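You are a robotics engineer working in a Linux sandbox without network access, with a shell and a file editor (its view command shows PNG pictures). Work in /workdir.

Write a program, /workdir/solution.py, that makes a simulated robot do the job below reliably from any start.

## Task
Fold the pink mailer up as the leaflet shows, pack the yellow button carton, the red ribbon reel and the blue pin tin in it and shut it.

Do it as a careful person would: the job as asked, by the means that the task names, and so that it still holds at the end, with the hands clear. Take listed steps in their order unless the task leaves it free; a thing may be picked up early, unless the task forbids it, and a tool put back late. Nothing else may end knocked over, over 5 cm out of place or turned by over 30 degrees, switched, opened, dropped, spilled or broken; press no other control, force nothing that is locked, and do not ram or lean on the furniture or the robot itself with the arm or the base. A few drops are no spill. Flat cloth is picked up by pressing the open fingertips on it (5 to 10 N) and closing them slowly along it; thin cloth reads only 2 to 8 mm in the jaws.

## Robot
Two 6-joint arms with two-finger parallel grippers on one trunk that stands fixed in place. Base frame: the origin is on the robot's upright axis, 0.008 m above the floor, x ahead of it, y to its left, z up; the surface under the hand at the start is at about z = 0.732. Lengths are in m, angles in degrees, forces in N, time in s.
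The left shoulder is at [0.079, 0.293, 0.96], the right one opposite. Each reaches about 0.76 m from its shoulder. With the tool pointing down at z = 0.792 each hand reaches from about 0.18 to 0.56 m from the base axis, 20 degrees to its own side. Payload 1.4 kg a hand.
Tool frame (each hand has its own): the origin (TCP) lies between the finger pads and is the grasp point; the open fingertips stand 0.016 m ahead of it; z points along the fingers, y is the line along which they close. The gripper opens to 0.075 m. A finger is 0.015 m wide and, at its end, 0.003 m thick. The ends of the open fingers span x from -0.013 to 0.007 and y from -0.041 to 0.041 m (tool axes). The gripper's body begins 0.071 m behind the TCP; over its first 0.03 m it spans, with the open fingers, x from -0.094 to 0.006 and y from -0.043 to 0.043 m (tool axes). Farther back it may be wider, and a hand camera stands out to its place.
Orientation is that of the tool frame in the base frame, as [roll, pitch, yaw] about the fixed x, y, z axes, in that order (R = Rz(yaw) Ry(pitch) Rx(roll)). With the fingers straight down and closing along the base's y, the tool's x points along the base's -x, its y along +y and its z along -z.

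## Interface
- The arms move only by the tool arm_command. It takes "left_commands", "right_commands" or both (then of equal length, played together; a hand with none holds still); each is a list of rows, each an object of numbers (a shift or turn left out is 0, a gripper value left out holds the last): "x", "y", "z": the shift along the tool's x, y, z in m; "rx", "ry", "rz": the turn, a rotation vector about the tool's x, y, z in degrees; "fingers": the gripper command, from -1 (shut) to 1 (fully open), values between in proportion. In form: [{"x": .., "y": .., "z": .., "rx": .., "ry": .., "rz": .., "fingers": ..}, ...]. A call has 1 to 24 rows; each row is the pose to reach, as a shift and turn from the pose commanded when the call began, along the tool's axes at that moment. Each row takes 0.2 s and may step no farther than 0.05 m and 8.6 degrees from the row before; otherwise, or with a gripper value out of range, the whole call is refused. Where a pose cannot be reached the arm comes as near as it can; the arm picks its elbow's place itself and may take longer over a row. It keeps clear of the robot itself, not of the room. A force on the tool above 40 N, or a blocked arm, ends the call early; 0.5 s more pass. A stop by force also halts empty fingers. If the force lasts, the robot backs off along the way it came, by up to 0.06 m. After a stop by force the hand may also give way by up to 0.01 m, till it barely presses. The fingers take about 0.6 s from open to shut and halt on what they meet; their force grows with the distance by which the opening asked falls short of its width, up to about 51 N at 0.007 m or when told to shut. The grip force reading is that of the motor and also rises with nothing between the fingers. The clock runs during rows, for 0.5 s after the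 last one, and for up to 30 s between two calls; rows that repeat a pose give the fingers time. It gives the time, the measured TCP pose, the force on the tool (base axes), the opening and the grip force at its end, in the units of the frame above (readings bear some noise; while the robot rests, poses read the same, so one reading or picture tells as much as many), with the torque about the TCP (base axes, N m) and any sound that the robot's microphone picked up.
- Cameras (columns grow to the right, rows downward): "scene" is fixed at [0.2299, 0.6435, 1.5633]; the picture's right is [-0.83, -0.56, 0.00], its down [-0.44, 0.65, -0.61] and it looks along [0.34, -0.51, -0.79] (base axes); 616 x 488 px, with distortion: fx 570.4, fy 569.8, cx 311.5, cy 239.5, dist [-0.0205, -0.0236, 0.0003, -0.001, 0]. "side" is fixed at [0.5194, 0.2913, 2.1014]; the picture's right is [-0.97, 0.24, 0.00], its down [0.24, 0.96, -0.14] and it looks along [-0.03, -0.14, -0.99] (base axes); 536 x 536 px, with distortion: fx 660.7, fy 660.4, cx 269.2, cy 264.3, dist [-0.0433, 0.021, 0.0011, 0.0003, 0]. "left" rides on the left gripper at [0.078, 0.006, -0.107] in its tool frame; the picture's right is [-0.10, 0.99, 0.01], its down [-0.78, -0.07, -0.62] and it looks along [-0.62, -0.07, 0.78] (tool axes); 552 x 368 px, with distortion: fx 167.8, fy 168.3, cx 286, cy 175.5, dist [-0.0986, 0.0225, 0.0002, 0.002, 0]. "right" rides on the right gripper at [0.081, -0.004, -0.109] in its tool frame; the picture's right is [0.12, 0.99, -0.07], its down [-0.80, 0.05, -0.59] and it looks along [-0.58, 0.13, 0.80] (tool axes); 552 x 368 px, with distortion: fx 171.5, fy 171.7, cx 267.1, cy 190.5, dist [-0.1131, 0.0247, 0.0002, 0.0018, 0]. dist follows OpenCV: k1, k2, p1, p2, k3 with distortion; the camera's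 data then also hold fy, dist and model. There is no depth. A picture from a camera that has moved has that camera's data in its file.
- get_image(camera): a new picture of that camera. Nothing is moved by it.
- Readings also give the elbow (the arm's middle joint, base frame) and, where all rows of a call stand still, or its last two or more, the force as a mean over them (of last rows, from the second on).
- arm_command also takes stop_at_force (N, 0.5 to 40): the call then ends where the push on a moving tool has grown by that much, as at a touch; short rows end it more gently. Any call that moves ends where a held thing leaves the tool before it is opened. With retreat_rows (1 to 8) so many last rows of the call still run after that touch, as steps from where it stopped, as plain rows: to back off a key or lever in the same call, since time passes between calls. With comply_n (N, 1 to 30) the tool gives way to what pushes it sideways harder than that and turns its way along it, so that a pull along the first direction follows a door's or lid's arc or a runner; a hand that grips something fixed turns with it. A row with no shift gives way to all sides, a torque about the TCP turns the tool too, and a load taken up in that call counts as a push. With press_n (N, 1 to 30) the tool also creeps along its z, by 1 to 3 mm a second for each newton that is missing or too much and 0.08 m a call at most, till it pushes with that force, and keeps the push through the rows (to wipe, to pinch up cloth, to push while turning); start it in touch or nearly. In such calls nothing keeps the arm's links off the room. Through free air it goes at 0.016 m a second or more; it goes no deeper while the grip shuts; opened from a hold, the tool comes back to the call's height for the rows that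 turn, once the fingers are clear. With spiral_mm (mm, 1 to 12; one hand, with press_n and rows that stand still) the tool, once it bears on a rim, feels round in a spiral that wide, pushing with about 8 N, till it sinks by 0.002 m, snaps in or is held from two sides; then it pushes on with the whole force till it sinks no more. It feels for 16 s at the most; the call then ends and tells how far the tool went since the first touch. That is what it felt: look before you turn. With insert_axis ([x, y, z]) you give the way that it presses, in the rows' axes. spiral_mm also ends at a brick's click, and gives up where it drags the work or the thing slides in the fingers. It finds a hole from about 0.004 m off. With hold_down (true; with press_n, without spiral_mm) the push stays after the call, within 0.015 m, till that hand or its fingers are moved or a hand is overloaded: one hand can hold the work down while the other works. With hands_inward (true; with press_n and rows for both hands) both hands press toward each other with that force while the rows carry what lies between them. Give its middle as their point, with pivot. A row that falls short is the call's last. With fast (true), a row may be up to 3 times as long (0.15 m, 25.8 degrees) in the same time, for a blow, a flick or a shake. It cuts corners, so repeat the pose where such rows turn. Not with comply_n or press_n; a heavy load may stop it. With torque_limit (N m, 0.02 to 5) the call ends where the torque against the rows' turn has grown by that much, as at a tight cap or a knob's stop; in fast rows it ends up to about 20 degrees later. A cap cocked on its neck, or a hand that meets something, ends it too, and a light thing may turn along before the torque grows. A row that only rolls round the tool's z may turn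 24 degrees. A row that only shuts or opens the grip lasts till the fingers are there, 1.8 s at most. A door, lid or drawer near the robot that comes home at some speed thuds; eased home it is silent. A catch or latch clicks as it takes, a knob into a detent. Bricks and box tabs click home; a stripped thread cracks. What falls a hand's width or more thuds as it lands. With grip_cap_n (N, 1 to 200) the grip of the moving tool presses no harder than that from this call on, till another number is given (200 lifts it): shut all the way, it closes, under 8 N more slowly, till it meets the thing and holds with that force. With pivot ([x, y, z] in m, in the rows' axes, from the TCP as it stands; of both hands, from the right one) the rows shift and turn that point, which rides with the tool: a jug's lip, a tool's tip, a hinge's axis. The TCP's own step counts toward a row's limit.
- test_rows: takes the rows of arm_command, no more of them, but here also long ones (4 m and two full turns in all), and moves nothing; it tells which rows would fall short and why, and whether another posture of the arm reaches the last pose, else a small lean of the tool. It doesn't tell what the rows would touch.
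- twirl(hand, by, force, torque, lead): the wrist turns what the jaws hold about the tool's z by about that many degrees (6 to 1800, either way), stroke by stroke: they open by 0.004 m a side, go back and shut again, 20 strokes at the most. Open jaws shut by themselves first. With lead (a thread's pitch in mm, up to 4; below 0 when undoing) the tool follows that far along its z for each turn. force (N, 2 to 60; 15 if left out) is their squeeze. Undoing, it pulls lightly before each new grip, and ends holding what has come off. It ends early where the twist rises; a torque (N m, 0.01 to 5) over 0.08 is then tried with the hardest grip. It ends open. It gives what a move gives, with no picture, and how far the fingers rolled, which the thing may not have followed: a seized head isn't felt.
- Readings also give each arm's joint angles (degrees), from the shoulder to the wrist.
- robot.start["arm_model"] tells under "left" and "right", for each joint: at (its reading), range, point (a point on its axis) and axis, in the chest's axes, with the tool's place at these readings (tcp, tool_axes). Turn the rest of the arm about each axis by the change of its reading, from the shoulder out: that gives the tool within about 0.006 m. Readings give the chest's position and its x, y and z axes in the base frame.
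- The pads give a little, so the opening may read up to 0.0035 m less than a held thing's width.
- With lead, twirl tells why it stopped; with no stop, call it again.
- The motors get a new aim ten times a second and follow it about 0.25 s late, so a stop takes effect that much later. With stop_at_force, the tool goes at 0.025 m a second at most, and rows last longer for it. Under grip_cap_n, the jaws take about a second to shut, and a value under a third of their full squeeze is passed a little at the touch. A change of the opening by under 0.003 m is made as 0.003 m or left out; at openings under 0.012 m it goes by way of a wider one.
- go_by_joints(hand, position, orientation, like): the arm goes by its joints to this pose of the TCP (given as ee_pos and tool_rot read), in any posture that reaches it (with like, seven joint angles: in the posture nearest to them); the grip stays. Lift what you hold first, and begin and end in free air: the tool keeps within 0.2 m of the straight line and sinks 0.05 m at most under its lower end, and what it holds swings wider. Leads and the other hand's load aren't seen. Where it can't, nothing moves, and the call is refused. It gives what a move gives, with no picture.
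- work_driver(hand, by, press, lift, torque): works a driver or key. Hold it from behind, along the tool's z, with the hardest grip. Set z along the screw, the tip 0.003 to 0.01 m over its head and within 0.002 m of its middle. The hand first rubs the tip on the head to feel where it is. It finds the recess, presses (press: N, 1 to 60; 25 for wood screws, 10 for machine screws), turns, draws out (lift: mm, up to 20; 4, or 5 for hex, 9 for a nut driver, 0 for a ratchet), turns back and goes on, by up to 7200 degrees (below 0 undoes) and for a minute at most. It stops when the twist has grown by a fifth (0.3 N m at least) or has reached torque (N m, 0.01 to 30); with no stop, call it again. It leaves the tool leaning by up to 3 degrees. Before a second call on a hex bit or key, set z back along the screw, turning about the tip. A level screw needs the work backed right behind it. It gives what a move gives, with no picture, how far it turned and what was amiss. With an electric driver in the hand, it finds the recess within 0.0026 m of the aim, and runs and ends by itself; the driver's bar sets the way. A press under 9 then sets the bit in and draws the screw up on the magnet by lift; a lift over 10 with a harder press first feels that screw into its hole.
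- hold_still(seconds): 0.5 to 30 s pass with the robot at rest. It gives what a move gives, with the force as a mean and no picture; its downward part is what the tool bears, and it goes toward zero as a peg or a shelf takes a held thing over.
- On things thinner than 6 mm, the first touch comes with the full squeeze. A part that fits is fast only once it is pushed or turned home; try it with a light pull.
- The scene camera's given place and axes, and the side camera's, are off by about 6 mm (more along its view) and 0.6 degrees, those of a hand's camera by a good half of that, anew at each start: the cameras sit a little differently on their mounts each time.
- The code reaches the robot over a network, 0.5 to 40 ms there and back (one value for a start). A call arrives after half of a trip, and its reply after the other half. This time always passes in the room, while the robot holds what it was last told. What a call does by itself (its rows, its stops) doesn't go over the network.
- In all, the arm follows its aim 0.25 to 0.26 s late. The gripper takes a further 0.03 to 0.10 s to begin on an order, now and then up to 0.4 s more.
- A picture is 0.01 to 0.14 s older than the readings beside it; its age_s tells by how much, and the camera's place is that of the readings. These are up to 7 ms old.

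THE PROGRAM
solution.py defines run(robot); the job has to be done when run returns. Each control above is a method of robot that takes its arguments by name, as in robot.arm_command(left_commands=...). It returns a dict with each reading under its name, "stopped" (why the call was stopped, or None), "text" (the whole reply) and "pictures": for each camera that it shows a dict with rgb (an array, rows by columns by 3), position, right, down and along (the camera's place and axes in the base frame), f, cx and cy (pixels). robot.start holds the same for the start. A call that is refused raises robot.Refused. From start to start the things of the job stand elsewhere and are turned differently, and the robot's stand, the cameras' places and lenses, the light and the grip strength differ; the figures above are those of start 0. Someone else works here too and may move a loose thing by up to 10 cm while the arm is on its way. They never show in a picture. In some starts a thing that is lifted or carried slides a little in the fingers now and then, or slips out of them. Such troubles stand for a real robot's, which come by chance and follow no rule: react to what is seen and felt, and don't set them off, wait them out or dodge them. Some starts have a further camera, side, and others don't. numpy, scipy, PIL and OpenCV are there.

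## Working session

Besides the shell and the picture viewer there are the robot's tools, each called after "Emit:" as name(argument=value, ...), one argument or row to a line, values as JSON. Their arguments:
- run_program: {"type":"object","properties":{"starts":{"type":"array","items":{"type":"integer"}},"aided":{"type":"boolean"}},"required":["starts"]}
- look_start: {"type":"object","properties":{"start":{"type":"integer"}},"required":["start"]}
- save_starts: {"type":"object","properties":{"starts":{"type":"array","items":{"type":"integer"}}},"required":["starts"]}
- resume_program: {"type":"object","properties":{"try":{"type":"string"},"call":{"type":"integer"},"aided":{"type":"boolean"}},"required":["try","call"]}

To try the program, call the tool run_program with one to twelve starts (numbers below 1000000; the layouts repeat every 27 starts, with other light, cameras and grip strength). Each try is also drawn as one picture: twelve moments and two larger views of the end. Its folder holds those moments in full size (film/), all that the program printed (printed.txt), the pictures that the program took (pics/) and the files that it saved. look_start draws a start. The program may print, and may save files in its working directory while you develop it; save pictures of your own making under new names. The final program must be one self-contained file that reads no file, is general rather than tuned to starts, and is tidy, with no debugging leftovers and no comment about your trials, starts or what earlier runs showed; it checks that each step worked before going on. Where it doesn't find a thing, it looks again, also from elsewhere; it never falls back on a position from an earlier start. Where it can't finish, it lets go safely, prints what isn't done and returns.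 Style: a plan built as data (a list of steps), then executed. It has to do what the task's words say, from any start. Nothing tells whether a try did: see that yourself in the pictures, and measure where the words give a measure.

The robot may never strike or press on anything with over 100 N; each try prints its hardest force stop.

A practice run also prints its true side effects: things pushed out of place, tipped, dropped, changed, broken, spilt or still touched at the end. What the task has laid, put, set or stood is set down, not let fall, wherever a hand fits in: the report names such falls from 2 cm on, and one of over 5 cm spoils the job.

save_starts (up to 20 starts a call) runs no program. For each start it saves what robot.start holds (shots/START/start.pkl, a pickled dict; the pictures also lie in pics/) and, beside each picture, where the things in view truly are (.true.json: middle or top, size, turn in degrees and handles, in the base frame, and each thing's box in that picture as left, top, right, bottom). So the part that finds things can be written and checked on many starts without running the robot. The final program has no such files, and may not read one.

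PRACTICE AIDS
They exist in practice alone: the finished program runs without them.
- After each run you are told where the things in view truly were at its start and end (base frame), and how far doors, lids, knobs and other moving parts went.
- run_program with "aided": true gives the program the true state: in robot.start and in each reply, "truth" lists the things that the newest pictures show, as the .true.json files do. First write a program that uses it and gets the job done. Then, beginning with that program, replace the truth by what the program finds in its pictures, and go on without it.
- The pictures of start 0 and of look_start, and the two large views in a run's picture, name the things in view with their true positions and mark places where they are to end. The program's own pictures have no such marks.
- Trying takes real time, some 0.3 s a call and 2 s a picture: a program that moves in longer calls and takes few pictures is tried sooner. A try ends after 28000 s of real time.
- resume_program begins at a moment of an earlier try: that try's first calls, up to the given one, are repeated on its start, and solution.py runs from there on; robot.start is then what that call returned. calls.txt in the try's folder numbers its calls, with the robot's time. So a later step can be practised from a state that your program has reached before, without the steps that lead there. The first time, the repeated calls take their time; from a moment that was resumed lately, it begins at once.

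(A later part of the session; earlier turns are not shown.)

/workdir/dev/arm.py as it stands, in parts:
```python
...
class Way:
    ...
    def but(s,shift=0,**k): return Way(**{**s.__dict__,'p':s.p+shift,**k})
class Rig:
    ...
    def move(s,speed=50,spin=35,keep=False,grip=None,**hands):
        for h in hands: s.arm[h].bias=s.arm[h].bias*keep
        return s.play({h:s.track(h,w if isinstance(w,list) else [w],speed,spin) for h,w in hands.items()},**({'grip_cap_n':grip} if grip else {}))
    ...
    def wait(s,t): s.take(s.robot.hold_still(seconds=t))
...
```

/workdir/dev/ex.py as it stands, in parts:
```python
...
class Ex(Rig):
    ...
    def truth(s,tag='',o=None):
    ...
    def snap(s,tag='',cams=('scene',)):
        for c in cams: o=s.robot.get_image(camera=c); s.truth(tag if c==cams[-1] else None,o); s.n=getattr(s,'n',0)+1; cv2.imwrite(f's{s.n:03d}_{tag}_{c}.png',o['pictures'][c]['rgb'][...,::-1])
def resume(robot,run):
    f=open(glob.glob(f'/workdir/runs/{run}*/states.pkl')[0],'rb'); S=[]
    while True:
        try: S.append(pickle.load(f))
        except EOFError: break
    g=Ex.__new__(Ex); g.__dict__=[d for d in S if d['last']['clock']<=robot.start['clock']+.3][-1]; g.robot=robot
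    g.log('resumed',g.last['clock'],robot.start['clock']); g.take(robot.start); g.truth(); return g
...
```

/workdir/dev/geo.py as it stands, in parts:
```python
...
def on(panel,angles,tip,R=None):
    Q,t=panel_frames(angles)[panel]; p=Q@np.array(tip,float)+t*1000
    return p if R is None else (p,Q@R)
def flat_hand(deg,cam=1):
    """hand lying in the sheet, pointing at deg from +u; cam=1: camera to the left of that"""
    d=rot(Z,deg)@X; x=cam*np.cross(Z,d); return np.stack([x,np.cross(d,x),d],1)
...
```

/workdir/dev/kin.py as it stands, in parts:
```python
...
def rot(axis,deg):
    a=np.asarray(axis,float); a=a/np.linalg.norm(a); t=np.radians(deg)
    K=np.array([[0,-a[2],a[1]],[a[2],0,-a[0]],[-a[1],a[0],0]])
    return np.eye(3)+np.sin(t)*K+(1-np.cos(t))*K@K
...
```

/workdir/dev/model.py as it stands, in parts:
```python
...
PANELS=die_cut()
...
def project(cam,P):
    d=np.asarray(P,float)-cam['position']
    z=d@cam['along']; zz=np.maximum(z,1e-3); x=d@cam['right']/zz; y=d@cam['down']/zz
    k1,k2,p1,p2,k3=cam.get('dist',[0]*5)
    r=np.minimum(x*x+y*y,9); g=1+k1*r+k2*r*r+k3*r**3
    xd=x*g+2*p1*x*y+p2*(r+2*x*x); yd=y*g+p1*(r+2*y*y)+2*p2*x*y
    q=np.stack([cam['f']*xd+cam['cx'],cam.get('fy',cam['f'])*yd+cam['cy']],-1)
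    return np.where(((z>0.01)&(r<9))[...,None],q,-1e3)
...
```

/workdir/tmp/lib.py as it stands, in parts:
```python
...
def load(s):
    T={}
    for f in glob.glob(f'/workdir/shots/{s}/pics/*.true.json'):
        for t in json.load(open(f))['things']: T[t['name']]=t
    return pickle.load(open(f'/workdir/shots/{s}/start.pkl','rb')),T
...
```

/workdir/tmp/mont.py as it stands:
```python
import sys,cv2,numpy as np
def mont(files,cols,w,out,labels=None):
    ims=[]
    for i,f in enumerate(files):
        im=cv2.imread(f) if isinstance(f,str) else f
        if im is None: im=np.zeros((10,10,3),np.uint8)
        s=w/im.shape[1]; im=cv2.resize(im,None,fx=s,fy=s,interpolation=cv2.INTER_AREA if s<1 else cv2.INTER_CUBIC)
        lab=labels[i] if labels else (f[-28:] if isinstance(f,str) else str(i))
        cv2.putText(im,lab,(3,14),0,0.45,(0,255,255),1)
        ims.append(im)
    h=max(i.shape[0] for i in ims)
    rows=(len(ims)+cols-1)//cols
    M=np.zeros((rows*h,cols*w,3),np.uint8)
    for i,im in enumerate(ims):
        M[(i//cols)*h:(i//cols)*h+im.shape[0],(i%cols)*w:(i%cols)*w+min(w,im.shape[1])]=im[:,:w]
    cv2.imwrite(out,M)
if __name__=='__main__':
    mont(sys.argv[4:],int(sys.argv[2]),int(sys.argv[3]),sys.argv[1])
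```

```bash
cd /workdir && cat dev/kin.py dev/model.py dev/geo.py tmp/dry.py show.sh last.sh
```

```text
import numpy as np
from scipy.spatial.transform import Rotation as Rot
def Rm(rpy): return Rot.from_euler('xyz',rpy,degrees=True).as_matrix()
def rpy(R): return Rot.from_matrix(R).as_euler('xyz',degrees=True).tolist()
def rot(axis,deg):
    a=np.asarray(axis,float); a=a/np.linalg.norm(a); t=np.radians(deg)
    K=np.array([[0,-a[2],a[1]],[a[2],0,-a[0]],[-a[1],a[0],0]])
    return np.eye(3)+np.sin(t)*K+(1-np.cos(t))*K@K
class Kin:
    def __init__(s,start,side):
        m=start['arm_model'][side]; ix=[0,1,3,4,5,6]
        C=np.array(start['chest axes']).T; c=np.array(start['chest position'])
        s.at=np.array(m['at'])[ix]; s.rng=np.array(m['range'])[ix]
        s.pt=np.array(m['point'])[ix]@C.T+c; s.ax=np.array(m['axis'])[ix]@C.T
        s.tcp=C@m['tcp']+c; s.R=Rm(start[side+'_tool_rot'])
    def fk(s,q,full=False):
        R=np.eye(3);t=np.zeros(3);pts=[];axs=[]
        for i in range(6):
            pts.append(R@s.pt[i]+t);axs.append(R@s.ax[i])
            Q=rot(s.ax[i],q[i]-s.at[i]); t=t+R@(s.pt[i]-Q@s.pt[i]); R=R@Q
        p=R@s.tcp+t
        if full: return p,R@s.R,np.array(pts),np.array(axs)
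        return p,R@s.R
    def ik(s,p,R,q=None,n=40):
        q=np.array(s.at if q is None else q,float)
        for _ in range(n):
            pp,RR,pts,axs=s.fk(q,True)
            e=np.r_[p-pp,0.2*Rot.from_matrix(R@RR.T).as_rotvec()]
            if np.linalg.norm(e)<2e-4: break
            J=np.r_[np.cross(axs,pp-pts).T,0.2*axs.T]
            d=np.degrees(np.linalg.solve(J.T@J+1e-4*np.eye(6),J.T@e)); d*=min(1,25/np.abs(d).max())
            q=np.clip(q+d,s.rng[:,0],s.rng[:,1])
        return q,np.linalg.norm(e)
import numpy as np, cv2
from scipy.spatial.transform import Rotation as Rot
from kin import rot
HALF=0.0015
def mirror(pts): return [(u,-v) for u,v in pts]
def symmetric(pts): return pts+mirror(pts)[::-1]
# name: parent, hinge point, hinge axis, outline in mm (open at the hinge)
def die_cut():
    P={'base':(None,(0,0),(1,0),symmetric([(-59,93.3),(59,93.3)])),
       'front':('base',(-59,0),(0,1),symmetric([(-59,90),(-121.3,90),(-121.3,10.5),(-113.8,7.5),(-110.6,1)])),
       'back':('base',(59,0),(0,-1),symmetric([(59,90),(122.2,90)])),
       'lid':('back',(122.2,0),(0,-1),symmetric([(122.2,82),(236.8,82)])),
       'tuck':('lid',(236.8,0),(0,-1),symmetric([(236.8,77),(273,76.6),(282.5,73.3),(289.8,66.5),(293.2,57)]))}
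    for n,s in(('L',1),('R',-1)):
        f=(lambda p:p) if s>0 else mirror
        P['fear'+n]=('front',(0,90*s),(s,0),f([(-62.5,90),(-62.5,139.5),(-66,143),(-103.6,143),(-117.7,118),(-119.3,90)]))
        P['bear'+n]=('back',(0,90*s),(s,0),f([(62.5,90),(62.5,139.5),(66,143),(104.5,143),(118.5,118),(120.3,90)]))
        P['outer'+n]=('base',(0,93.3*s),(s,0),f([(-60.5,93.3),(-60.5,156.4),(60.5,156.4),(60.5,93.3)]))
        P['top'+n]=('outer'+n,(0,156.4*s),(s,0),f([(-56,156.4),(-56,163),(56,163),(56,156.4)]))
        P['inner'+n]=('top'+n,(0,163*s),(s,0),f([(-56,163),(-53.4,222.7),(53.4,222.7),(56,163)]))
        P['wing'+n]=('lid',(0,82*s),(s,0),f([(125,82),(127,92),(133.5,103.3),(147,118),(172.6,134.6),(211.6,134.6),(229.8,82)]))
    return {k:(p,np.array([*h,0])/1e3,np.array([*a,0.]),np.c_[np.array(o)/1e3,np.zeros(len(o))]) for k,(p,h,a,o) in P.items()}
PANELS=die_cut()
def panel_frames(angles):
    F={}
    for k,(par,h,a,_) in PANELS.items():
        if par is None: F[k]=(np.eye(3),np.zeros(3)); continue
        R,t=F[par]; Q=rot(a,angles.get(k,0.)); F[k]=(R@Q,t+R@(h-Q@h))
    return F
def inside(poly,pts):
    x,y=pts[...,0,None],pts[...,1,None]; a=poly[:,:2]; b=np.roll(a,-1,0)
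    with np.errstate(divide='ignore',invalid='ignore'):
        c=((a[:,1]>y)!=(b[:,1]>y))&(x<(b[:,0]-a[:,0])*(y-a[:,1])/(b[:,1]-a[:,1])+a[:,0])
    return c.sum(-1)%2==1
def edge_samples(step=0.004):
    out=[]
    for k,(_,_,_,o) in PANELS.items():
        for a,b in zip(o,np.roll(o,-1,0)):
            L=np.linalg.norm(b-a)
            if L<0.005: continue
            n=np.cross(b-a,[0,0,1])/L
            if inside(o,(a+b)/2+n*5e-4): n=-n
            m=max(1,int(L/step))
            for t in (np.arange(m)+.5)/m:
                p=a+t*(b-a); free=not any(inside(q[3],p+n*0.001) for q in PANELS.values())
                slit=free and any(inside(q[3],p+n*0.006) for q in PANELS.values())
                tab=k.startswith('inner') and abs(n[1])>.9 and 0.015<abs(p[0])<0.045
                if not tab: out.append((k,p,n,free,slit))
    return [np.array(c) for c in zip(*out)]
def project(cam,P):
    d=np.asarray(P,float)-cam['position']
    z=d@cam['along']; zz=np.maximum(z,1e-3); x=d@cam['right']/zz; y=d@cam['down']/zz
    k1,k2,p1,p2,k3=cam.get('dist',[0]*5)
    r=np.minimum(x*x+y*y,9); g=1+k1*r+k2*r*r+k3*r**3
    xd=x*g+2*p1*x*y+p2*(r+2*x*x); yd=y*g+p1*(r+2*y*y)+2*p2*x*y
    q=np.stack([cam['f']*xd+cam['cx'],cam.get('fy',cam['f'])*yd+cam['cy']],-1)
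    return np.where(((z>0.01)&(r<9))[...,None],q,-1e3)
def moved(cam,R,p):
    c=dict(cam); c['position']=p; c['right'],c['down'],c['along']=R.T; return c
def camR(cam):
    return Rot.from_matrix(np.stack([cam['right'],cam['down'],cam['along']],1)).as_matrix()
def sample(img,q):
    q=np.asarray(q,np.float32); s=q.shape[:-1]; q=q.reshape(-1,s[-1],2)
    return cv2.remap(img,q[...,0],q[...,1],cv2.INTER_LINEAR,borderMode=cv2.BORDER_REPLICATE).reshape(s+img.shape[2:])
import sys,pickle; sys.path[:0]=['/workdir/dev','/workdir/tmp']
from arm import *
DOWN=Rm([180,0,180])
def ori(yaw=0,pu=0,pv=0): return rot(X,pv)@rot(Y,-pu)@rot(Z,yaw)@DOWN
def on(panel,angles,tip,R=None):
    Q,t=panel_frames(angles)[panel]; p=Q@np.array(tip,float)+t*1000
    return p if R is None else (p,Q@R)
def flat_hand(deg,cam=1):
    """hand lying in the sheet, pointing at deg from +u; cam=1: camera to the left of that"""
    d=rot(Z,deg)@X; x=cam*np.cross(Z,d); return np.stack([x,np.cross(d,x),d],1)
def cloud(gap):
    """mm, from the tip, tool axes"""
    P=[];L=[]
    for s in(-1,1):
        for b in np.linspace(0,87,16):
            for t in np.linspace(0,1,5):
                for y in(0,2.5+(min(b,50)*.3)*(1-.7*t)): P.append((3+b*.04-t*(6+b*.7),s*(gap/2+y),-b)); L.append('f+' if s>0 else 'f-')
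    for x in np.linspace(-94,6,9):
        for y in np.linspace(-43,43,8):
            for z in(-87,-102,-117): P.append((x,y,z)); L.append('body')
    for z in np.linspace(-117,-215,9):
        for t in np.arange(12)*np.pi/6: P.append((-44+31*np.cos(t),31*np.sin(t),z)); L.append('motor')
    for x in np.linspace(-10,85,10): P.append((x,0,-138)); L.append('stalk')
    for d in np.r_[np.eye(3),-np.eye(3)]*16: P.append(np.array([88,0,-134])+d); L.append('cam')
    return np.array(P,float),np.array(L)
def clear(p,R,gap,ang,lim=6):
    P,L=cloud(gap); P=P@R.T+p; out={}
    for k,(Q,t) in panel_frames(ang).items():
        q=(P-t*1000)@Q; o=PANELS[k][3][:,:2]*1000; a=o; b=np.roll(o,-1,0)-a
        s=np.clip(((q[:,None,:2]-a)*b).sum(-1)/(b*b).sum(-1),0,1); e=np.linalg.norm(q[:,None,:2]-a-s[...,None]*b,axis=-1).min(1)
        d=np.hypot(np.where(inside(o,q),0,e),q[:,2])-1.5
        for l in set(L[d<lim]): out[f'{l}>{k}']=round(d[L==l].min())
    for l in('body','motor','cam'):
        z=P[L==l,2].min()
        if z<40: out[l+' z']=round(z)
    return out
_L={}
def layouts():
    if not _L:
        from lib import load
        for s in range(27):
            st,T=load(s); m=T['pink mailer']; _L[s]=(np.array(m['centre']),m['yaw']+90)
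        _L['arms']={h:Arm(st,h) for h in('left','right')}
    return _L
def ik(h,c,yaw,p,R,q=None):
    a=layouts()['arms'][h]; M=rot(Z,yaw); R=M@R; p=c+M@p/1000
    if q is not None: return a.solve(p-R@TIP,R,q)
    return min((a.solve(p-R@TIP,R,np.r_[a.at[:5],r],n=50) for r in(0,-90,90)),key=lambda r:r[1])
def reach(h,poses,yaws=(0,15),xs=(.32,.36,.40,.44,.47),ys=(.04,.12,.2,.26)):
    for y in ys:
        row=[]
        for yaw in yaws:
            for x in xs:
                q=None; worst=(0,0,''); low=1
                for i,(p,R) in enumerate(poses):
                    q,e=ik(h,np.array([x,y,.74]),yaw,p,R,q); a=layouts()['arms'][h]
                    lim=''.join(str(j+1) for j in range(6) if min(q[j]-a.rng[j,0],a.rng[j,1]-q[j])<2.1)
                    worst=max(worst,(e,i,lim)); low=min(low,a.chain(q)[2][3:5,0].min())
                row.append('%9s'%(('ok' if low>.18 else 'x%.2f'%low) if worst[0]<.002 else '%d@%d:%s'%(worst[0]*1000,*worst[1:])))
            row.append('|')
        print('y',y,*row)
import sys,os,pickle,runpy; sys.path[:0]=['/workdir/dev','/workdir/tmp']
import ex,arm,numpy as np
from lib import load
os.chdir('/tmp')
class Rb:
    start=pickle.load(open('/workdir/runs/005_start7/out.pkl','rb'))[0]
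if len(sys.argv)>1: Rb.start['clock']=float(open(f'/workdir/runs/{sys.argv[1]}_start7/calls.txt').read().split('\n')[int(sys.argv[2])-1].split()[1])
def play(s,tracks,**kw):
    for h,tr in tracks.items():
        a=s.arm[h]
        for q,_,l in tr:
            m=np.minimum(q+l-a.rng[:,0],a.rng[:,1]-q-l); x=a.chain(q)[2][3:5]
            if m.min()<2.5 or (x[:,0]<.19).any(): print('near limit',h,q.round(),x[:,0].round(2),a.way.p.round()); break
        a.goal,a.gap,a.load=tr[-1]; a.q=a.goal.copy(); a.width=max(a.gap,2.4)
    return True
ex.Ex.play=play; ex.Ex.snap=ex.Ex.wait=ex.Ex.log=ex.Ex.settle=lambda *a,**k:None
if len(sys.argv)>1: ex.Ex.truth=ex.Ex.take=lambda *a,**k:None
try: runpy.run_path('/workdir/solution.py')['run'](Rb()); print('dry ok')
except RuntimeError as e:
    import traceback; print(e,[f.lineno for f in traceback.extract_tb(e.__traceback__) if 'solution' in f.filename])
#!/bin/bash
cd /workdir; d=${3:-$(./last.sh)}; echo $d; python3 - $d <<'P' | cut -c1-${2:-190} | uniq | tail -${1:-40}
import sys,re
C=[(float(l.split()[1]),l.split()[0]) for l in open(sys.argv[1]+'/calls.txt') if l[0].isdigit()]
for l in open(sys.argv[1]+'/log.txt'): print(re.sub(r'@([\d.]+)',lambda m:'#'+min(C,key=lambda c:abs(c[0]-float(m[1])))[1],l.rstrip()))
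P
ls $d/s0*.png >/dev/null 2>&1 && python3 tmp/mont.py tmp/a.png 2 520 $d/s0*.png; date +%H:%M
#!/bin/bash
ls -d /workdir/runs/* | sort -V | tail -1
```

View /workdir/start0/pics/000_side.png

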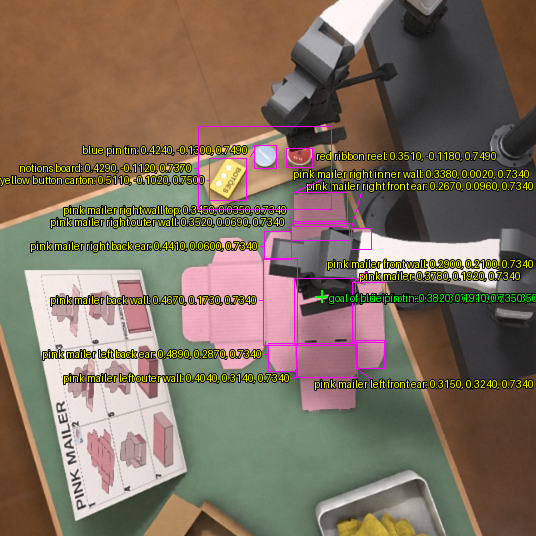

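View /workdir/start0/pics/000_scene.png

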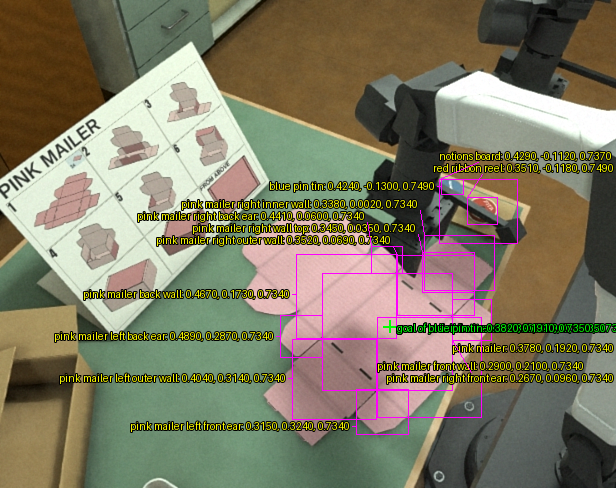

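```bash
cd /workdir && cat shots/7/pics/*scene*.true.json | python3 -c "
import json,sys
for t in json.load(sys.stdin): print(t)" | cut -c1-330; cat tmp/lib.py tmp/flatfit.py tmp/offcal.py
```

```text
time_s
things
import json,glob,pickle,numpy as np,cv2
def load(s):
    T={}
    for f in glob.glob(f'/workdir/shots/{s}/pics/*.true.json'):
        for t in json.load(open(f))['things']: T[t['name']]=t
    return pickle.load(open(f'/workdir/shots/{s}/start.pkl','rb')),T
def project(cam,P):
    d=np.asarray(P,float)-np.asarray(cam['position'])
    z=d@np.asarray(cam['along']); x=d@np.asarray(cam['right'])/z; y=d@np.asarray(cam['down'])/z
    k1,k2,p1,p2,k3=cam.get('dist',[0]*5)
    r=x*x+y*y; g=1+k1*r+k2*r*r+k3*r**3
    xd=x*g+2*p1*x*y+p2*(r+2*x*x); yd=y*g+p1*(r+2*y*y)+2*p2*x*y
    return np.stack([cam['f']*xd+cam['cx'],cam.get('fy',cam['f'])*yd+cam['cy']],-1)
import sys; sys.path[:0]=['/workdir/tmp','/workdir/dev']
import pickle
from kin import *; from model import *; from mont import mont
NM,SP,SN,FREE,SLIT=edge_samples(0.003)
k=FREE; NM,SP,SN,SLIT=NM[k],SP[k]+[0,0,HALF],SN[k],SLIT[k]
def measure(cam,P,N,rng):
    im=cv2.GaussianBlur(cam['rgb'].astype(np.float32),(0,0),0.6)
    q=project(cam,P); T=project(cam,P+0.001*np.cross([0,0,1],N))-q; o=project(cam,P+0.001*N)-q
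    n=np.c_[T[:,1],-T[:,0]]; n/=np.linalg.norm(n,axis=1)[:,None]+1e-9; sc=(n*o).sum(1); n*=np.sign(sc)[:,None]
    t=np.arange(-rng-3,rng+3.01,0.5); pr=sample(im,q[:,None]+t[None,:,None]*n[:,None])
    ins=pr[:,:-12]; outs=pr[:,12:]; g=pr[:,5:-7,0]-pr[:,7:-5,0]; t=t[6:-6]
    ok=(ins[...,0]>1.08*ins[...,1])&(ins[...,2]>0.93*ins[...,1])&(outs[...,1]>1.08*outs[...,0])&(outs[...,1]>45)
    s=g*ok; i=np.clip(s.argmax(1),1,len(t)-2); r=np.arange(len(q))
    a,b,c=g[r,i-1],g[r,i],g[r,i+1]; d=t[i]+0.5*np.clip(0.5*(a-c)/(a-2*b+c-1e-6),-1,1)
    H,W=im.shape[:2]; good=(s[r,i]>8)&(q[:,0]>3)&(q[:,0]<W-4)&(q[:,1]>3)&(q[:,1]<H-4)
    return q+d[:,None]*n,n,good,np.abs(sc)
def fit(cam,P,N):
    R,p=camR(cam),np.array(cam['position'])
    for rng in (30,24,16,12,8,5,3,3,2):
        m,n,good,sc=measure(moved(cam,R,p),P,N,rng)
        for it in range(3):
            f=lambda x:((project(moved(cam,Rot.from_rotvec(x[:3]).as_matrix()@R,p+x[3:]),P[good])-m[good])*n[good]).sum(1)
            r=f(np.zeros(6)); J=np.stack([(f(e*1e-5)-r)/1e-5 for e in np.eye(6)],1); w=1/(1+(r/(rng/5))**2)
            x=-np.linalg.solve(J.T@(J*w[:,None])+np.diag([1e3]*3+[1e4]*3)*rng,J.T@(w*r)); R=Rot.from_rotvec(x[:3]).as_matrix()@R; p=p+x[3:]
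    res=np.full(len(P),np.nan); res[good]=-r/sc[good]
    return R,p,good.sum(),np.median(np.abs(r)),np.where(sc>0.7,res,np.nan),np.linalg.inv(J.T@(J*w[:,None])+np.eye(6))
def mailer_truth(tr):
    T={t['name']:t for t in tr}; c=np.array(T['pink mailer']['centre']); a=T['pink mailer']['yaw']+90
    return rot([0,0,1],a),c
if __name__=='__main__':
  np.set_printoptions(precision=1,suppress=True,linewidth=200); allres=[];data={};ims=[]
  for st in (7,11):
    s,out=pickle.load(open(f'runs/005_start{st}/out.pkl','rb')); RM,c=mailer_truth(s['truth']); P=SP@RM.T+c; N=SN@RM.T
    for i,r in enumerate(out):
        if 'pic' not in r or (st==11 and i>168): continue
        cam=r['pic']; R,p,n,med,res,C=fit(cam,P,N); h=r['h']; R0=camR(cam)
        dR=R@R0.T; tcp=np.array(r['o'][h+'_ee_pos']); tt=p+dR@(tcp-cam['position'])
        if i%4==0: print(st,h,n,round(med,2),Rot.from_matrix(dR).as_rotvec(degrees=True),1000*(tt-tcp))
        if n>100 and med<0.6: allres.append(res); data.setdefault((st,h),[]).append((r['o'],cam,R,p,C,r['p'],r['R']))
        im=cam['rgb'][...,::-1].copy()
        for q in project(moved(cam,R,p),P): cv2.circle(im,(int(q[0]+.5),int(q[1]+.5)),0,(255,0,0),-1)
        ims.append(im)
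  pickle.dump(data,open('tmp/cal.pkl','wb')); print({k:len(v) for k,v in data.items()})
  import warnings; warnings.simplefilter('ignore')
  m=np.nanmedian(allres,0); 
  im=np.full((1300,1450,3),255,np.uint8); f=lambda p:(int(725-p[1]*3000),int(910-p[0]*3000))
  for k,v in PANELS.items(): cv2.polylines(im,[np.array([f(p) for p in v[3]])],True,(150,150,150))
  for p,n,d in zip(SP,SN,m):
      if np.isfinite(d): cv2.line(im,f(p),f(p+n*d*0.01),(0,0,255))
  cv2.imwrite('tmp/a.png',im)
import sys; sys.path[:0]=['/workdir/tmp','/workdir/dev']
import pickle
from arm import *
np.set_printoptions(precision=2,suppress=True,linewidth=200)
data=pickle.load(open('tmp/cal.pkl','rb')); out={}
s,_=pickle.load(open('runs/005_start7/out.pkl','rb'))
for h in('left','right'):
    a=Arm(s,h); obs=[]
    for o,cam,R,p,C,pc,Rc in data[7,h]:
        q=np.array(o[h+'_joint angles'])[JOINTS]; qc,_=a.solve(pc,Rc,q,a.chain); Rt=Rm(o[h+'_tool_rot']); pt=np.array(o[h+'_ee_pos'])
        W=np.linalg.cholesky(np.linalg.inv(C*.3+np.diag([1e-5]*3+[5e-7]*3))).T
        obs.append((q,np.clip(qc-q,-.5,.5)*2,Rt.T@camR(cam),Rt.T@(cam['position']-pt),R,p,W))
    print(calibrate(a,obs),a.cal); out[h]=a.cal
pickle.dump(out,open('tmp/cal7.pkl','wb'))
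```

```bash
cd /workdir && cat > solution.py <<'E'
import sys; sys.path[:0]=['/workdir/dev']
from ex import *
def run(robot):
    g=resume(robot,'043')
    def G(th,lam,eps,gap=0,v=114): return Way(*on('fearR',dict(front=th,fearR=eps),(-98,-v,0),flat_hand(lam)),gap)
    g.move(50,25,right=[G(55,52,15),G(62,48,0)]); g.truth('72')
    for i in range(3): g.wait(30); g.truth('w')
    for i in range(4): g.move(50,25,right=[G(30,60,10),G(62,48,0)]); g.truth('c')
    g.move(50,25,right=[G(50,48,6),G(40,48,10,12),G(40,48,10,20).but((-25,-45,30))]); g.snap('out',('left',))
E
./show.sh 12 190 runs/045_start7 | head -8
```

```text
runs/045_start7
out #29 c -2,1,0 0,0 fearR=18 front=30 | r -111,-160,57 e1,-1,-2 F-0,1,-5 g19
hold #34 c -1,1,0 0,0  | r 8,-55,-3 e-2,-5,-4 F0,1,20 g0
50 #36 c 0,0,0 0,0  | l -55,55,56 e12,-5,6 F-2,1,0 g61
70 #37 c 0,0,0 0,0  | l -32,54,67 e18,-6,10 F-2,1,1 g61
90 #38 c 0,0,0 0,0  | l -13,55,71 e20,-5,10 F-3,1,1 g61
105 #39 c 0,0,0 0,0  | l 8,52,65 e27,-8,10 F-3,1,1 g61
120 #40 c 0,0,0 0,0  | l 22,53,54 e29,-7,6 F-3,1,0 g61
```

Emit:
resume_program(
  try="043",
  call=26,
  aided=true,
)

```text
refused: try: one of 034_start7, 035_start7, 036_start7, 037_start7, 038_start7, 039_start7, 040_start7, 041_start7, 042_start7, 043_start7, 044_start7, 045_start7
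```

```bash
cd /workdir && ./show.sh 12
```

```text
/workdir/runs/045_start7
out #29 c -2,1,0 0,0 fearR=18 front=30 | r -111,-160,57 e1,-1,-2 F-0,1,-5 g19
hold #34 c -1,1,0 0,0  | r 8,-55,-3 e-2,-5,-4 F0,1,20 g0
50 #36 c 0,0,0 0,0  | l -55,55,56 e12,-5,6 F-2,1,0 g61
70 #37 c 0,0,0 0,0  | l -32,54,67 e18,-6,10 F-2,1,1 g61
90 #38 c 0,0,0 0,0  | l -13,55,71 e20,-5,10 F-3,1,1 g61
105 #39 c 0,0,0 0,0  | l 8,52,65 e27,-8,10 F-3,1,1 g61
120 #40 c 0,0,0 0,0  | l 22,53,54 e29,-7,6 F-3,1,0 g61
135 #41 c 0,0,0 0,0  | l 38,53,38 e27,-7,-1 F-3,2,0 g75
150 #42 c 0,0,0 0,0  | l 39,54,18 e20,-6,-7 F-3,1,1 g75
160 #43 c 0,0,0 0,0  | l 36,54,8 e13,-6,-10 F-3,1,0 g75
b #47 c 0,0,0 0,0  | l 21,62,14 e-2,2,-5 F1,-1,2 g75
c #49 c 0,0,0 0,0  | l -45,60,64 e-1,-0,0 F2,-2,-1 g75
11:40
```

Emit:
resume_program(
  try="043_start7",
  call=26,
  aided=true,
)

```text
start 7: the program crashed; ended at 137 s after 4 calls; force stops 0; side effects: notions mailer is still touched; notions mailer right front ear is still touched; picture: runs/046_start7/film.png
truly, at the start (base frame, m): pink mailer middle [0.348, 0.094, 0.741], turned -79.0 degrees; yellow button carton middle [0.457, -0.227, 0.757], turned 136.0 degrees; pink mailer inside top [0.352, 0.095, 0.742], turned -79.0 degrees; red ribbon reel middle [0.307, -0.225, 0.758], turned 7.0 degrees; blue pin tin middle [0.376, -0.238, 0.756], turned 52.0 degrees; pink mailer front wall middle [0.259, 0.077, 0.741], turned to 0.0 degrees (shut 90.0, open 0.0); pink mailer right front ear middle [0.283, -0.037, 0.741], turned to -0.0 degrees (shut 90.0, open 0.0); notions board middle [0.373, -0.232, 0.744], turned -87.0 degrees; pink mailer right outer wall middle [0.372, -0.028, 0.741], turned to -0.0 degrees (shut 90.0,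 open 0.0); pink mailer right wall top middle [0.379, -0.063, 0.741], turned to 0.0 degrees (shut 90.0, open 0.0); pink mailer right inner wall middle [0.385, -0.096, 0.741], turned to 0.0 degrees (shut 90.0, open 0.0); pink mailer left front ear middle [0.237, 0.191, 0.741], turned to -0.0 degrees (shut 90.0, open 0.0); pink mailer back wall middle [0.437, 0.112, 0.741], turned to -0.0 degrees (shut 90.0, open 0.0); pink mailer left outer wall middle [0.323, 0.217, 0.741], turned to -0.0 degrees (shut 90.0, open 0.0); pink mailer right back ear middle [0.458, -0.002, 0.741], turned to 0.0 degrees (shut 90.0, open 0.0); pink mailer left wall top middle [0.316, 0.251, 0.741], turned to 0.0 degrees (shut 90.0, open 0.0)
truly, at the end (base frame, m): pink mailer middle [0.376, 0.096, 0.742], turned -90.0 degrees; yellow button carton middle [0.457, -0.227, 0.757], turned 136.0 degrees; pink mailer inside top [0.38, 0.096, 0.744], turned -90.0 degrees; red ribbon reel middle [0.307, -0.225, 0.758], turned 7.0 degrees; blue pin tin middle [0.376, -0.238, 0.756], turned 52.0 degrees; pink mailer right front ear middle [0.303, -0.02, 0.771], turned to 3.2 degrees (shut 90.0, open 0.0); pink mailer left outer wall middle [0.376, 0.221, 0.741], turned to 0.9 degrees (shut 90.0, open 0.0); pink mailer front wall middle [0.301, 0.096, 0.769], turned to 60.1 degrees (shut 90.0, open 0.0); pink mailer right outer wall middle [0.376, -0.029, 0.744], turned to -0.0 degrees (shut 90.0, open 0.0); pink mailer left front ear middle [0.301, 0.213, 0.767], turned to 0.0 degrees (shut 90.0, open 0.0); pink mailer right wall top middle [0.376, -0.064, 0.744], turned to 0.1 degrees (shut 90.0, open 0.0); pink mailer left wall top middle [0.375, 0.256, 0.741], turned to 0.1 degrees (shut 90.0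, open 0.0); pink mailer right inner wall middle [0.376, -0.098, 0.745], turned to -0.0 degrees (shut 90.0, open 0.0); pink mailer back wall middle [0.466, 0.096, 0.742], turned to -0.0 degrees (shut 90.0, open 0.0); pink mailer left back ear middle [0.465, 0.213, 0.741], turned to 1.3 degrees (shut 90.0, open 0.0); pink mailer left inner wall middle [0.375, 0.29, 0.741], turned to -0.0 degrees (shut 90.0, open 0.0)
truly, parts that move: pink mailer front wall turns from 90 (shut) to 0 (open) degrees: 0 at the start, 0 to 60.1 on the way, 60.1 at the end; pink mailer right front ear turns from 90 (shut) to 0 (open) degrees: -0 at the start, -0 to 30.2 on the way, 3.2 at the end; pink mailer right outer wall turns from 90 (shut) to 0 (open) degrees: -0 at the start, -0 to -0 on the way, -0 at the end; pink mailer right wall top turns from 90 (shut) to 0 (open) degrees: 0 at the start, 0 to 0.1 on the way, 0.1 at the end; pink mailer right inner wall turns from 90 (shut) to 0 (open) degrees: 0 at the start, 0 to 0 on the way, -0 at the end; pink mailer left front ear turns from 90 (shut) to 0 (open) degrees: -0 at the start, -0 to -0 on the way, 0 at the end; pink mailer back wall turns from 90 (shut) to 0 (open) degrees: -0 at the start, -0.1 to -0 on the way, -0 at the end; pink mailer left outer wall turns from 90 (shut) to 0 (open) degrees: -0 at the start, -0 to 1.4 on the way, 0.9 at the end
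Traceback (most recent call last):
  File "solution.py", line 8, in run
    for i in range(4): g.move(50,25,right=[G(30,60,10),G(62,48,0)]); g.truth('c')
                       ~~~~~~^^^^^^^^^^^^^^^^^^^^^^^^^^^^^^^^^^^^^^
  File "/workdir/dev/arm.py", line 109, in move
    return s.play({h:s.track(h,w if isinstance(w,list) else [w],speed,spin) for h,w in hands.items()},**({'grip_cap_n':grip} if grip else {}))
                     ~~~~~~~^^^^^^^^^^^^^^^^^^^^^^^^^^^^^^^^^^^^^^^^^^^^^^^
  File "/workdir/dev/arm.py", line 103, in track
    if e>0.01: raise RuntimeError(f'UNREACHABLE {h} {e} {q.round()}')
               ^^^^^^^^^^^^^^^^^^^^^^^^^^^^^^^^^^^^^^^^^^^^^^^^^^^^^^
RuntimeError: UNREACHABLE right 0.015610602540112118 [ 25.  58. 153. -86.  48.  96.]
```

```bash
cd /workdir && ./show.sh 12; ls runs/031_start7 | head -30
```

```text
/workdir/runs/046_start7
resumed 43.0 43.0
 #26 c -1,1,0 1,0 fearR=30 front=37 | r -84,-109,32 e-5,2,-3 F-0,-0,-1 g3
72 #27 c -2,1,2 0,1 fearR=3 front=59 | r -80,-113,32 e-3,1,-2 F2,-0,0 g2
w #28 c -2,1,2 0,1  | r -80,-112,32 e-2,2,-2 F2,1,-1 g2
w #29 c -1,0,1 0,1  | r -80,-113,31 e-2,1,-3 F0,0,-0 g2
w #30 c -1,0,1 0,1  | r -80,-113,31 e-2,1,-3 F3,1,-1 g2
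11:44
calls.txt
film
film.png
log.txt
pics
printed.txt
s001_a_scene.png
s002_a_left.png
s003_b_scene.png
s004_b_left.png
solution.py
states.pkl
```

```bash
cd /workdir && cat > solution.py <<'E'
import sys; sys.path[:0]=['/workdir/dev']
from ex import *
def run(robot):
    g=resume(robot,'046')
    def G(th,lam,eps,gap=0,v=114): return Way(*on('fearR',dict(front=th,fearR=eps),(-98,-v,0),flat_hand(lam)),gap)
    g.move(50,25,right=[G(50,48,6),G(40,48,10,12),G(40,48,10,20).but((-25,-45,30))]); g.snap('out',('left',))
    g.wait(30); g.snap('out',('left',))
E
python3 tmp/dry.py 046 30
```

```text
near limit right [ 24.  41. 165. -78.  56.  95.] [0.2 0.3] [-111. -159.   58.]
dry ok
```

Emit:
resume_program(
  try="046_start7",
  call=30,
  aided=true,
)

```text
start 7: the program ran to its end; ended at 170 s after 4 calls; force stops 0; side effects: notions mailer is still touched; picture: runs/047_start7/film.png
truly, at the start (base frame, m): pink mailer middle [0.348, 0.094, 0.741], turned -79.0 degrees; yellow button carton middle [0.457, -0.227, 0.757], turned 136.0 degrees; pink mailer inside top [0.352, 0.095, 0.742], turned -79.0 degrees; red ribbon reel middle [0.307, -0.225, 0.758], turned 7.0 degrees; blue pin tin middle [0.376, -0.238, 0.756], turned 52.0 degrees; pink mailer front wall middle [0.259, 0.077, 0.741], turned to 0.0 degrees (shut 90.0, open 0.0); pink mailer right front ear middle [0.283, -0.037, 0.741], turned to -0.0 degrees (shut 90.0, open 0.0); notions board middle [0.373, -0.232, 0.744], turned -87.0 degrees; pink mailer right outer wall middle [0.372, -0.028, 0.741], turned to -0.0 degrees (shut 90.0, open 0.0); pink mailer right wall top middle [0.379, -0.063, 0.741], turned to 0.0 degrees (shut 90.0, open 0.0); pink mailer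 right inner wall middle [0.385, -0.096, 0.741], turned to 0.0 degrees (shut 90.0, open 0.0); pink mailer left front ear middle [0.237, 0.191, 0.741], turned to -0.0 degrees (shut 90.0, open 0.0); pink mailer back wall middle [0.437, 0.112, 0.741], turned to -0.0 degrees (shut 90.0, open 0.0); pink mailer left outer wall middle [0.323, 0.217, 0.741], turned to -0.0 degrees (shut 90.0, open 0.0); pink mailer right back ear middle [0.458, -0.002, 0.741], turned to 0.0 degrees (shut 90.0, open 0.0); pink mailer left wall top middle [0.316, 0.251, 0.741], turned to 0.0 degrees (shut 90.0, open 0.0)
truly, at the end (base frame, m): pink mailer middle [0.376, 0.096, 0.741], turned -90.0 degrees; yellow button carton middle [0.457, -0.227, 0.757], turned 136.0 degrees; pink mailer inside top [0.38, 0.096, 0.742], turned -90.0 degrees; red ribbon reel middle [0.307, -0.225, 0.758], turned 7.0 degrees; blue pin tin middle [0.376, -0.238, 0.756], turned 52.0 degrees; pink mailer left outer wall middle [0.376, 0.221, 0.741], turned to 0.7 degrees (shut 90.0, open 0.0); pink mailer right front ear middle [0.296, -0.019, 0.764], turned to 16.5 degrees (shut 90.0, open 0.0); pink mailer front wall middle [0.291, 0.096, 0.758], turned to 33.5 degrees (shut 90.0, open 0.0); pink mailer left front ear middle [0.292, 0.213, 0.758], turned to 0.0 degrees (shut 90.0, open 0.0); pink mailer left wall top middle [0.376, 0.256, 0.742], turned to 0.1 degrees (shut 90.0, open 0.0); pink mailer back wall middle [0.467, 0.097, 0.741], turned to -0.0 degrees (shut 90.0, open 0.0); pink mailer left back ear middle [0.465, 0.213, 0.742], turned to 1.3 degrees (shut 90.0, open 0.0); pink mailer right inner wall middle [0.376, -0.098, 0.741], turned to -0.1 degrees (shut 90.0, open 0.0); pink mailer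 right wall top middle [0.376, -0.063, 0.741], turned to -0.0 degrees (shut 90.0, open 0.0); pink mailer right outer wall middle [0.376, -0.029, 0.741], turned to 0.2 degrees (shut 90.0, open 0.0); pink mailer left inner wall middle [0.376, 0.291, 0.742], turned to -0.0 degrees (shut 90.0, open 0.0)
truly, parts that move: pink mailer front wall turns from 90 (shut) to 0 (open) degrees: 0 at the start, 0 to 60.1 on the way, 33.5 at the end; pink mailer right front ear turns from 90 (shut) to 0 (open) degrees: -0 at the start, -0 to 30.2 on the way, 16.5 at the end; pink mailer right outer wall turns from 90 (shut) to 0 (open) degrees: -0 at the start, -0 to 0.2 on the way, 0.2 at the end; pink mailer right wall top turns from 90 (shut) to 0 (open) degrees: 0 at the start, 0 to 0.1 on the way, -0 at the end; pink mailer right inner wall turns from 90 (shut) to 0 (open) degrees: 0 at the start, -0.1 to 0 on the way, -0.1 at the end; pink mailer left front ear turns from 90 (shut) to 0 (open) degrees: -0 at the start, -0 to -0 on the way, 0 at the end; pink mailer back wall turns from 90 (shut) to 0 (open) degrees: -0 at the start, -0.1 to -0 on the way, -0 at the end; pink mailer left outer wall turns from 90 (shut) to 0 (open) degrees: -0 at the start, -0 to 1.4 on the way, 0.7 at the end
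```

```bash
cd /workdir && ./show.sh 12
```

```text
/workdir/runs/047_start7
resumed 45.3 136.8
 #30 c -1,0,1 0,1 fearR=3 front=60 | r -80,-113,31 e-2,1,-3 F2,1,-0 g2
out #31 c -1,0,0 0,0 fearR=16 front=34 | r -110,-159,58 e1,-1,-1 F-1,2,-4 g19
out #33 c -1,0,0 0,0  | r -111,-159,57 e1,-1,-1 F-1,2,-4 g19
11:49
```

```bash
cd /workdir && cat > tmp/maps.py <<'E'
import sys; sys.path[:0]=['/workdir/tmp','/workdir/dev']
from lib import load
from model import *
from kin import rot
cx,cy,yaw=map(float,sys.argv[1:4])
S=4.0 # mm/px
xs=np.arange(0.95,0.05,-S/1000); ys=np.arange(0.7,-0.4,-S/1000)
tiles=[]
for s in range(27):
    st,T=load(s); z=T['pink mailer']['centre'][2]
    G=np.stack([*np.meshgrid(xs,ys,indexing='ij'),np.full((len(xs),len(ys)),z)],-1)
    cam=st['pictures'].get('side',st['pictures']['scene'])
    if abs(cam['along'][2])<abs(st['pictures']['scene']['along'][2]): cam=st['pictures']['scene']
    q=project({k:(np.array(v) if isinstance(v,list) else v) for k,v in cam.items()},G).astype(np.float32)
    im=cv2.remap(cam['rgb'],q[...,0],q[...,1],cv2.INTER_LINEAR)[...,::-1].copy()
    f=lambda p:np.c_[(0.7-p[:,1])*1000/S,(0.95-p[:,0])*1000/S].astype(np.int32)
    for k,v in PANELS.items(): cv2.polylines(im,[f(v[3]@rot([0,0,1],yaw).T+[cx,cy,0])],True,(255,0,0))
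    cv2.putText(im,str(s),(3,15),0,.5,(0,255,255),2); tiles.append(im)
tiles+=[tiles[0]*0]*(30-len(tiles))
cv2.imwrite('tmp/a.png',np.vstack([np.hstack(tiles[i:i+6]) for i in range(0,30,6)]))
E
python3 tmp/maps.py .39 .12 0
```

```text
(no output)
```

View /workdir/tmp/a.png

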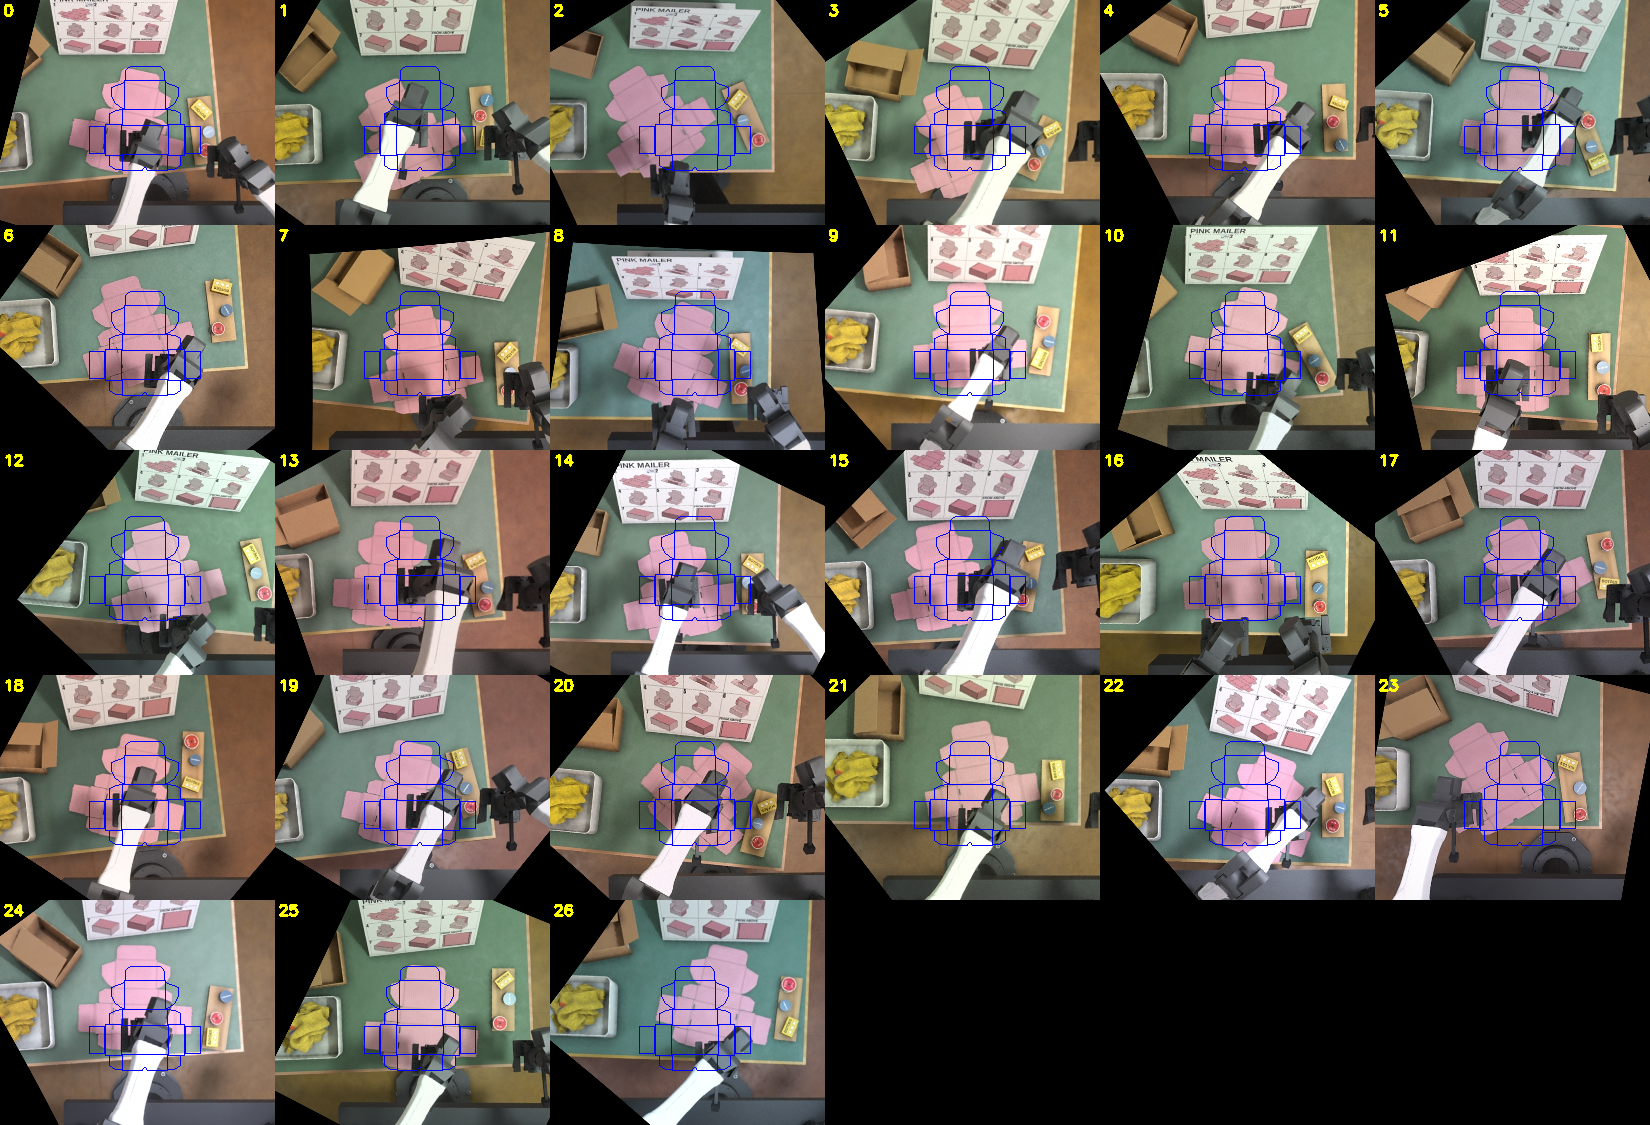

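```bash
cd /workdir && cat > solution.py <<'E'
import sys; sys.path[:0]=['/workdir/dev']
from ex import *
def run(robot):
    g=resume(robot,'046')
    def G(th,lam,eps,gap=0,v=114): return Way(*on('fearR',dict(front=th,fearR=eps),(-98,-v,0),flat_hand(lam)),gap)
    up=[G(45,68,28),G(55,52,15),G(62,48,0)]
    for i in range(5):
        g.move(50,25,right=up[1::-1]+[G(35,72,30),G(35,72,30,24)]); g.wait(2); g.truth('free')
        g.move(50,25,right=[G(35,72,30)])
        if i>=2: g.move(50,25,right=[G(12,80,40)]); g.wait(2); g.truth('back')
        g.move(50,25,right=up); g.wait(4); g.truth('up')
    g.move(50,25,right=up[1::-1]+[G(35,72,30),G(35,72,30,24)]); g.wait(2); g.truth('free')
E
python3 tmp/dry.py 046 30 | sort | uniq
```

```text
dry ok
near limit right [ 27.  42. 154. -62.  54. 116.] [0.2 0.3] [ -77. -114.   34.]
```

Emit:
resume_program(
  try="046_start7",
  call=30,
  aided=true,
)

```text
start 7: the program ran to its end; ended at 234 s after 33 calls; force stops 0; side effects: notions mailer is still touched; notions mailer right front ear is still touched; picture: runs/048_start7/film.png
truly, at the start (base frame, m): pink mailer middle [0.348, 0.094, 0.741], turned -79.0 degrees; yellow button carton middle [0.457, -0.227, 0.757], turned 136.0 degrees; pink mailer inside top [0.352, 0.095, 0.742], turned -79.0 degrees; red ribbon reel middle [0.307, -0.225, 0.758], turned 7.0 degrees; blue pin tin middle [0.376, -0.238, 0.756], turned 52.0 degrees; pink mailer front wall middle [0.259, 0.077, 0.741], turned to 0.0 degrees (shut 90.0, open 0.0); pink mailer right front ear middle [0.283, -0.037, 0.741], turned to -0.0 degrees (shut 90.0, open 0.0); notions board middle [0.373, -0.232, 0.744], turned -87.0 degrees; pink mailer right outer wall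 middle [0.372, -0.028, 0.741], turned to -0.0 degrees (shut 90.0, open 0.0); pink mailer right wall top middle [0.379, -0.063, 0.741], turned to 0.0 degrees (shut 90.0, open 0.0); pink mailer right inner wall middle [0.385, -0.096, 0.741], turned to 0.0 degrees (shut 90.0, open 0.0); pink mailer left front ear middle [0.237, 0.191, 0.741], turned to -0.0 degrees (shut 90.0, open 0.0); pink mailer back wall middle [0.437, 0.112, 0.741], turned to -0.0 degrees (shut 90.0, open 0.0); pink mailer left outer wall middle [0.323, 0.217, 0.741], turned to -0.0 degrees (shut 90.0, open 0.0); pink mailer right back ear middle [0.458, -0.002, 0.741], turned to 0.0 degrees (shut 90.0, open 0.0); pink mailer left wall top middle [0.316, 0.251, 0.741], turned to 0.0 degrees (shut 90.0, open 0.0)
truly, at the end (base frame, m): pink mailer middle [0.372, 0.096, 0.741], turned -93.0 degrees; yellow button carton middle [0.457, -0.227, 0.757], turned 136.0 degrees; pink mailer inside top [0.376, 0.096, 0.742], turned -93.0 degrees; red ribbon reel middle [0.307, -0.225, 0.758], turned 7.0 degrees; blue pin tin middle [0.376, -0.238, 0.756], turned 52.0 degrees; pink mailer right front ear middle [0.288, -0.014, 0.766], turned to 22.1 degrees (shut 90.0, open 0.0); pink mailer left outer wall middle [0.378, 0.221, 0.741], turned to 0.8 degrees (shut 90.0, open 0.0); pink mailer right outer wall middle [0.366, -0.029, 0.741], turned to 0.0 degrees (shut 90.0, open 0.0); pink mailer right wall top middle [0.365, -0.064, 0.741], turned to 0.1 degrees (shut 90.0, open 0.0); pink mailer front wall middle [0.287, 0.1, 0.758], turned to 33.6 degrees (shut 90.0, open 0.0); pink mailer left front ear middle [0.293, 0.216, 0.758], turned to 0.0 degrees (shut 90.0, open 0.0); pink mailer right inner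 wall middle [0.363, -0.098, 0.741], turned to -0.0 degrees (shut 90.0, open 0.0); pink mailer left wall top middle [0.379, 0.256, 0.742], turned to 0.1 degrees (shut 90.0, open 0.0); pink mailer back wall middle [0.463, 0.092, 0.741], turned to -0.0 degrees (shut 90.0, open 0.0); pink mailer left back ear middle [0.467, 0.208, 0.742], turned to 1.4 degrees (shut 90.0, open 0.0); pink mailer left inner wall middle [0.381, 0.29, 0.742], turned to -0.0 degrees (shut 90.0, open 0.0)
truly, parts that move: pink mailer front wall turns from 90 (shut) to 0 (open) degrees: 0 at the start, 0 to 60.5 on the way, 33.6 at the end; pink mailer right front ear turns from 90 (shut) to 0 (open) degrees: -0 at the start, -0 to 40 on the way, 22.1 at the end; pink mailer right outer wall turns from 90 (shut) to 0 (open) degrees: -0 at the start, -0.1 to -0 on the way, 0 at the end; pink mailer right wall top turns from 90 (shut) to 0 (open) degrees: 0 at the start, 0 to 0.1 on the way, 0.1 at the end; pink mailer right inner wall turns from 90 (shut) to 0 (open) degrees: 0 at the start, 0 to 0 on the way, -0 at the end; pink mailer left front ear turns from 90 (shut) to 0 (open) degrees: -0 at the start, -0 to -0 on the way, 0 at the end; pink mailer back wall turns from 90 (shut) to 0 (open) degrees: -0 at the start, -0.1 to -0 on the way, -0 at the end; pink mailer left outer wall turns from 90 (shut) to 0 (open) degrees: -0 at the start, -0 to 1.5 on the way, 0.8 at the end
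```

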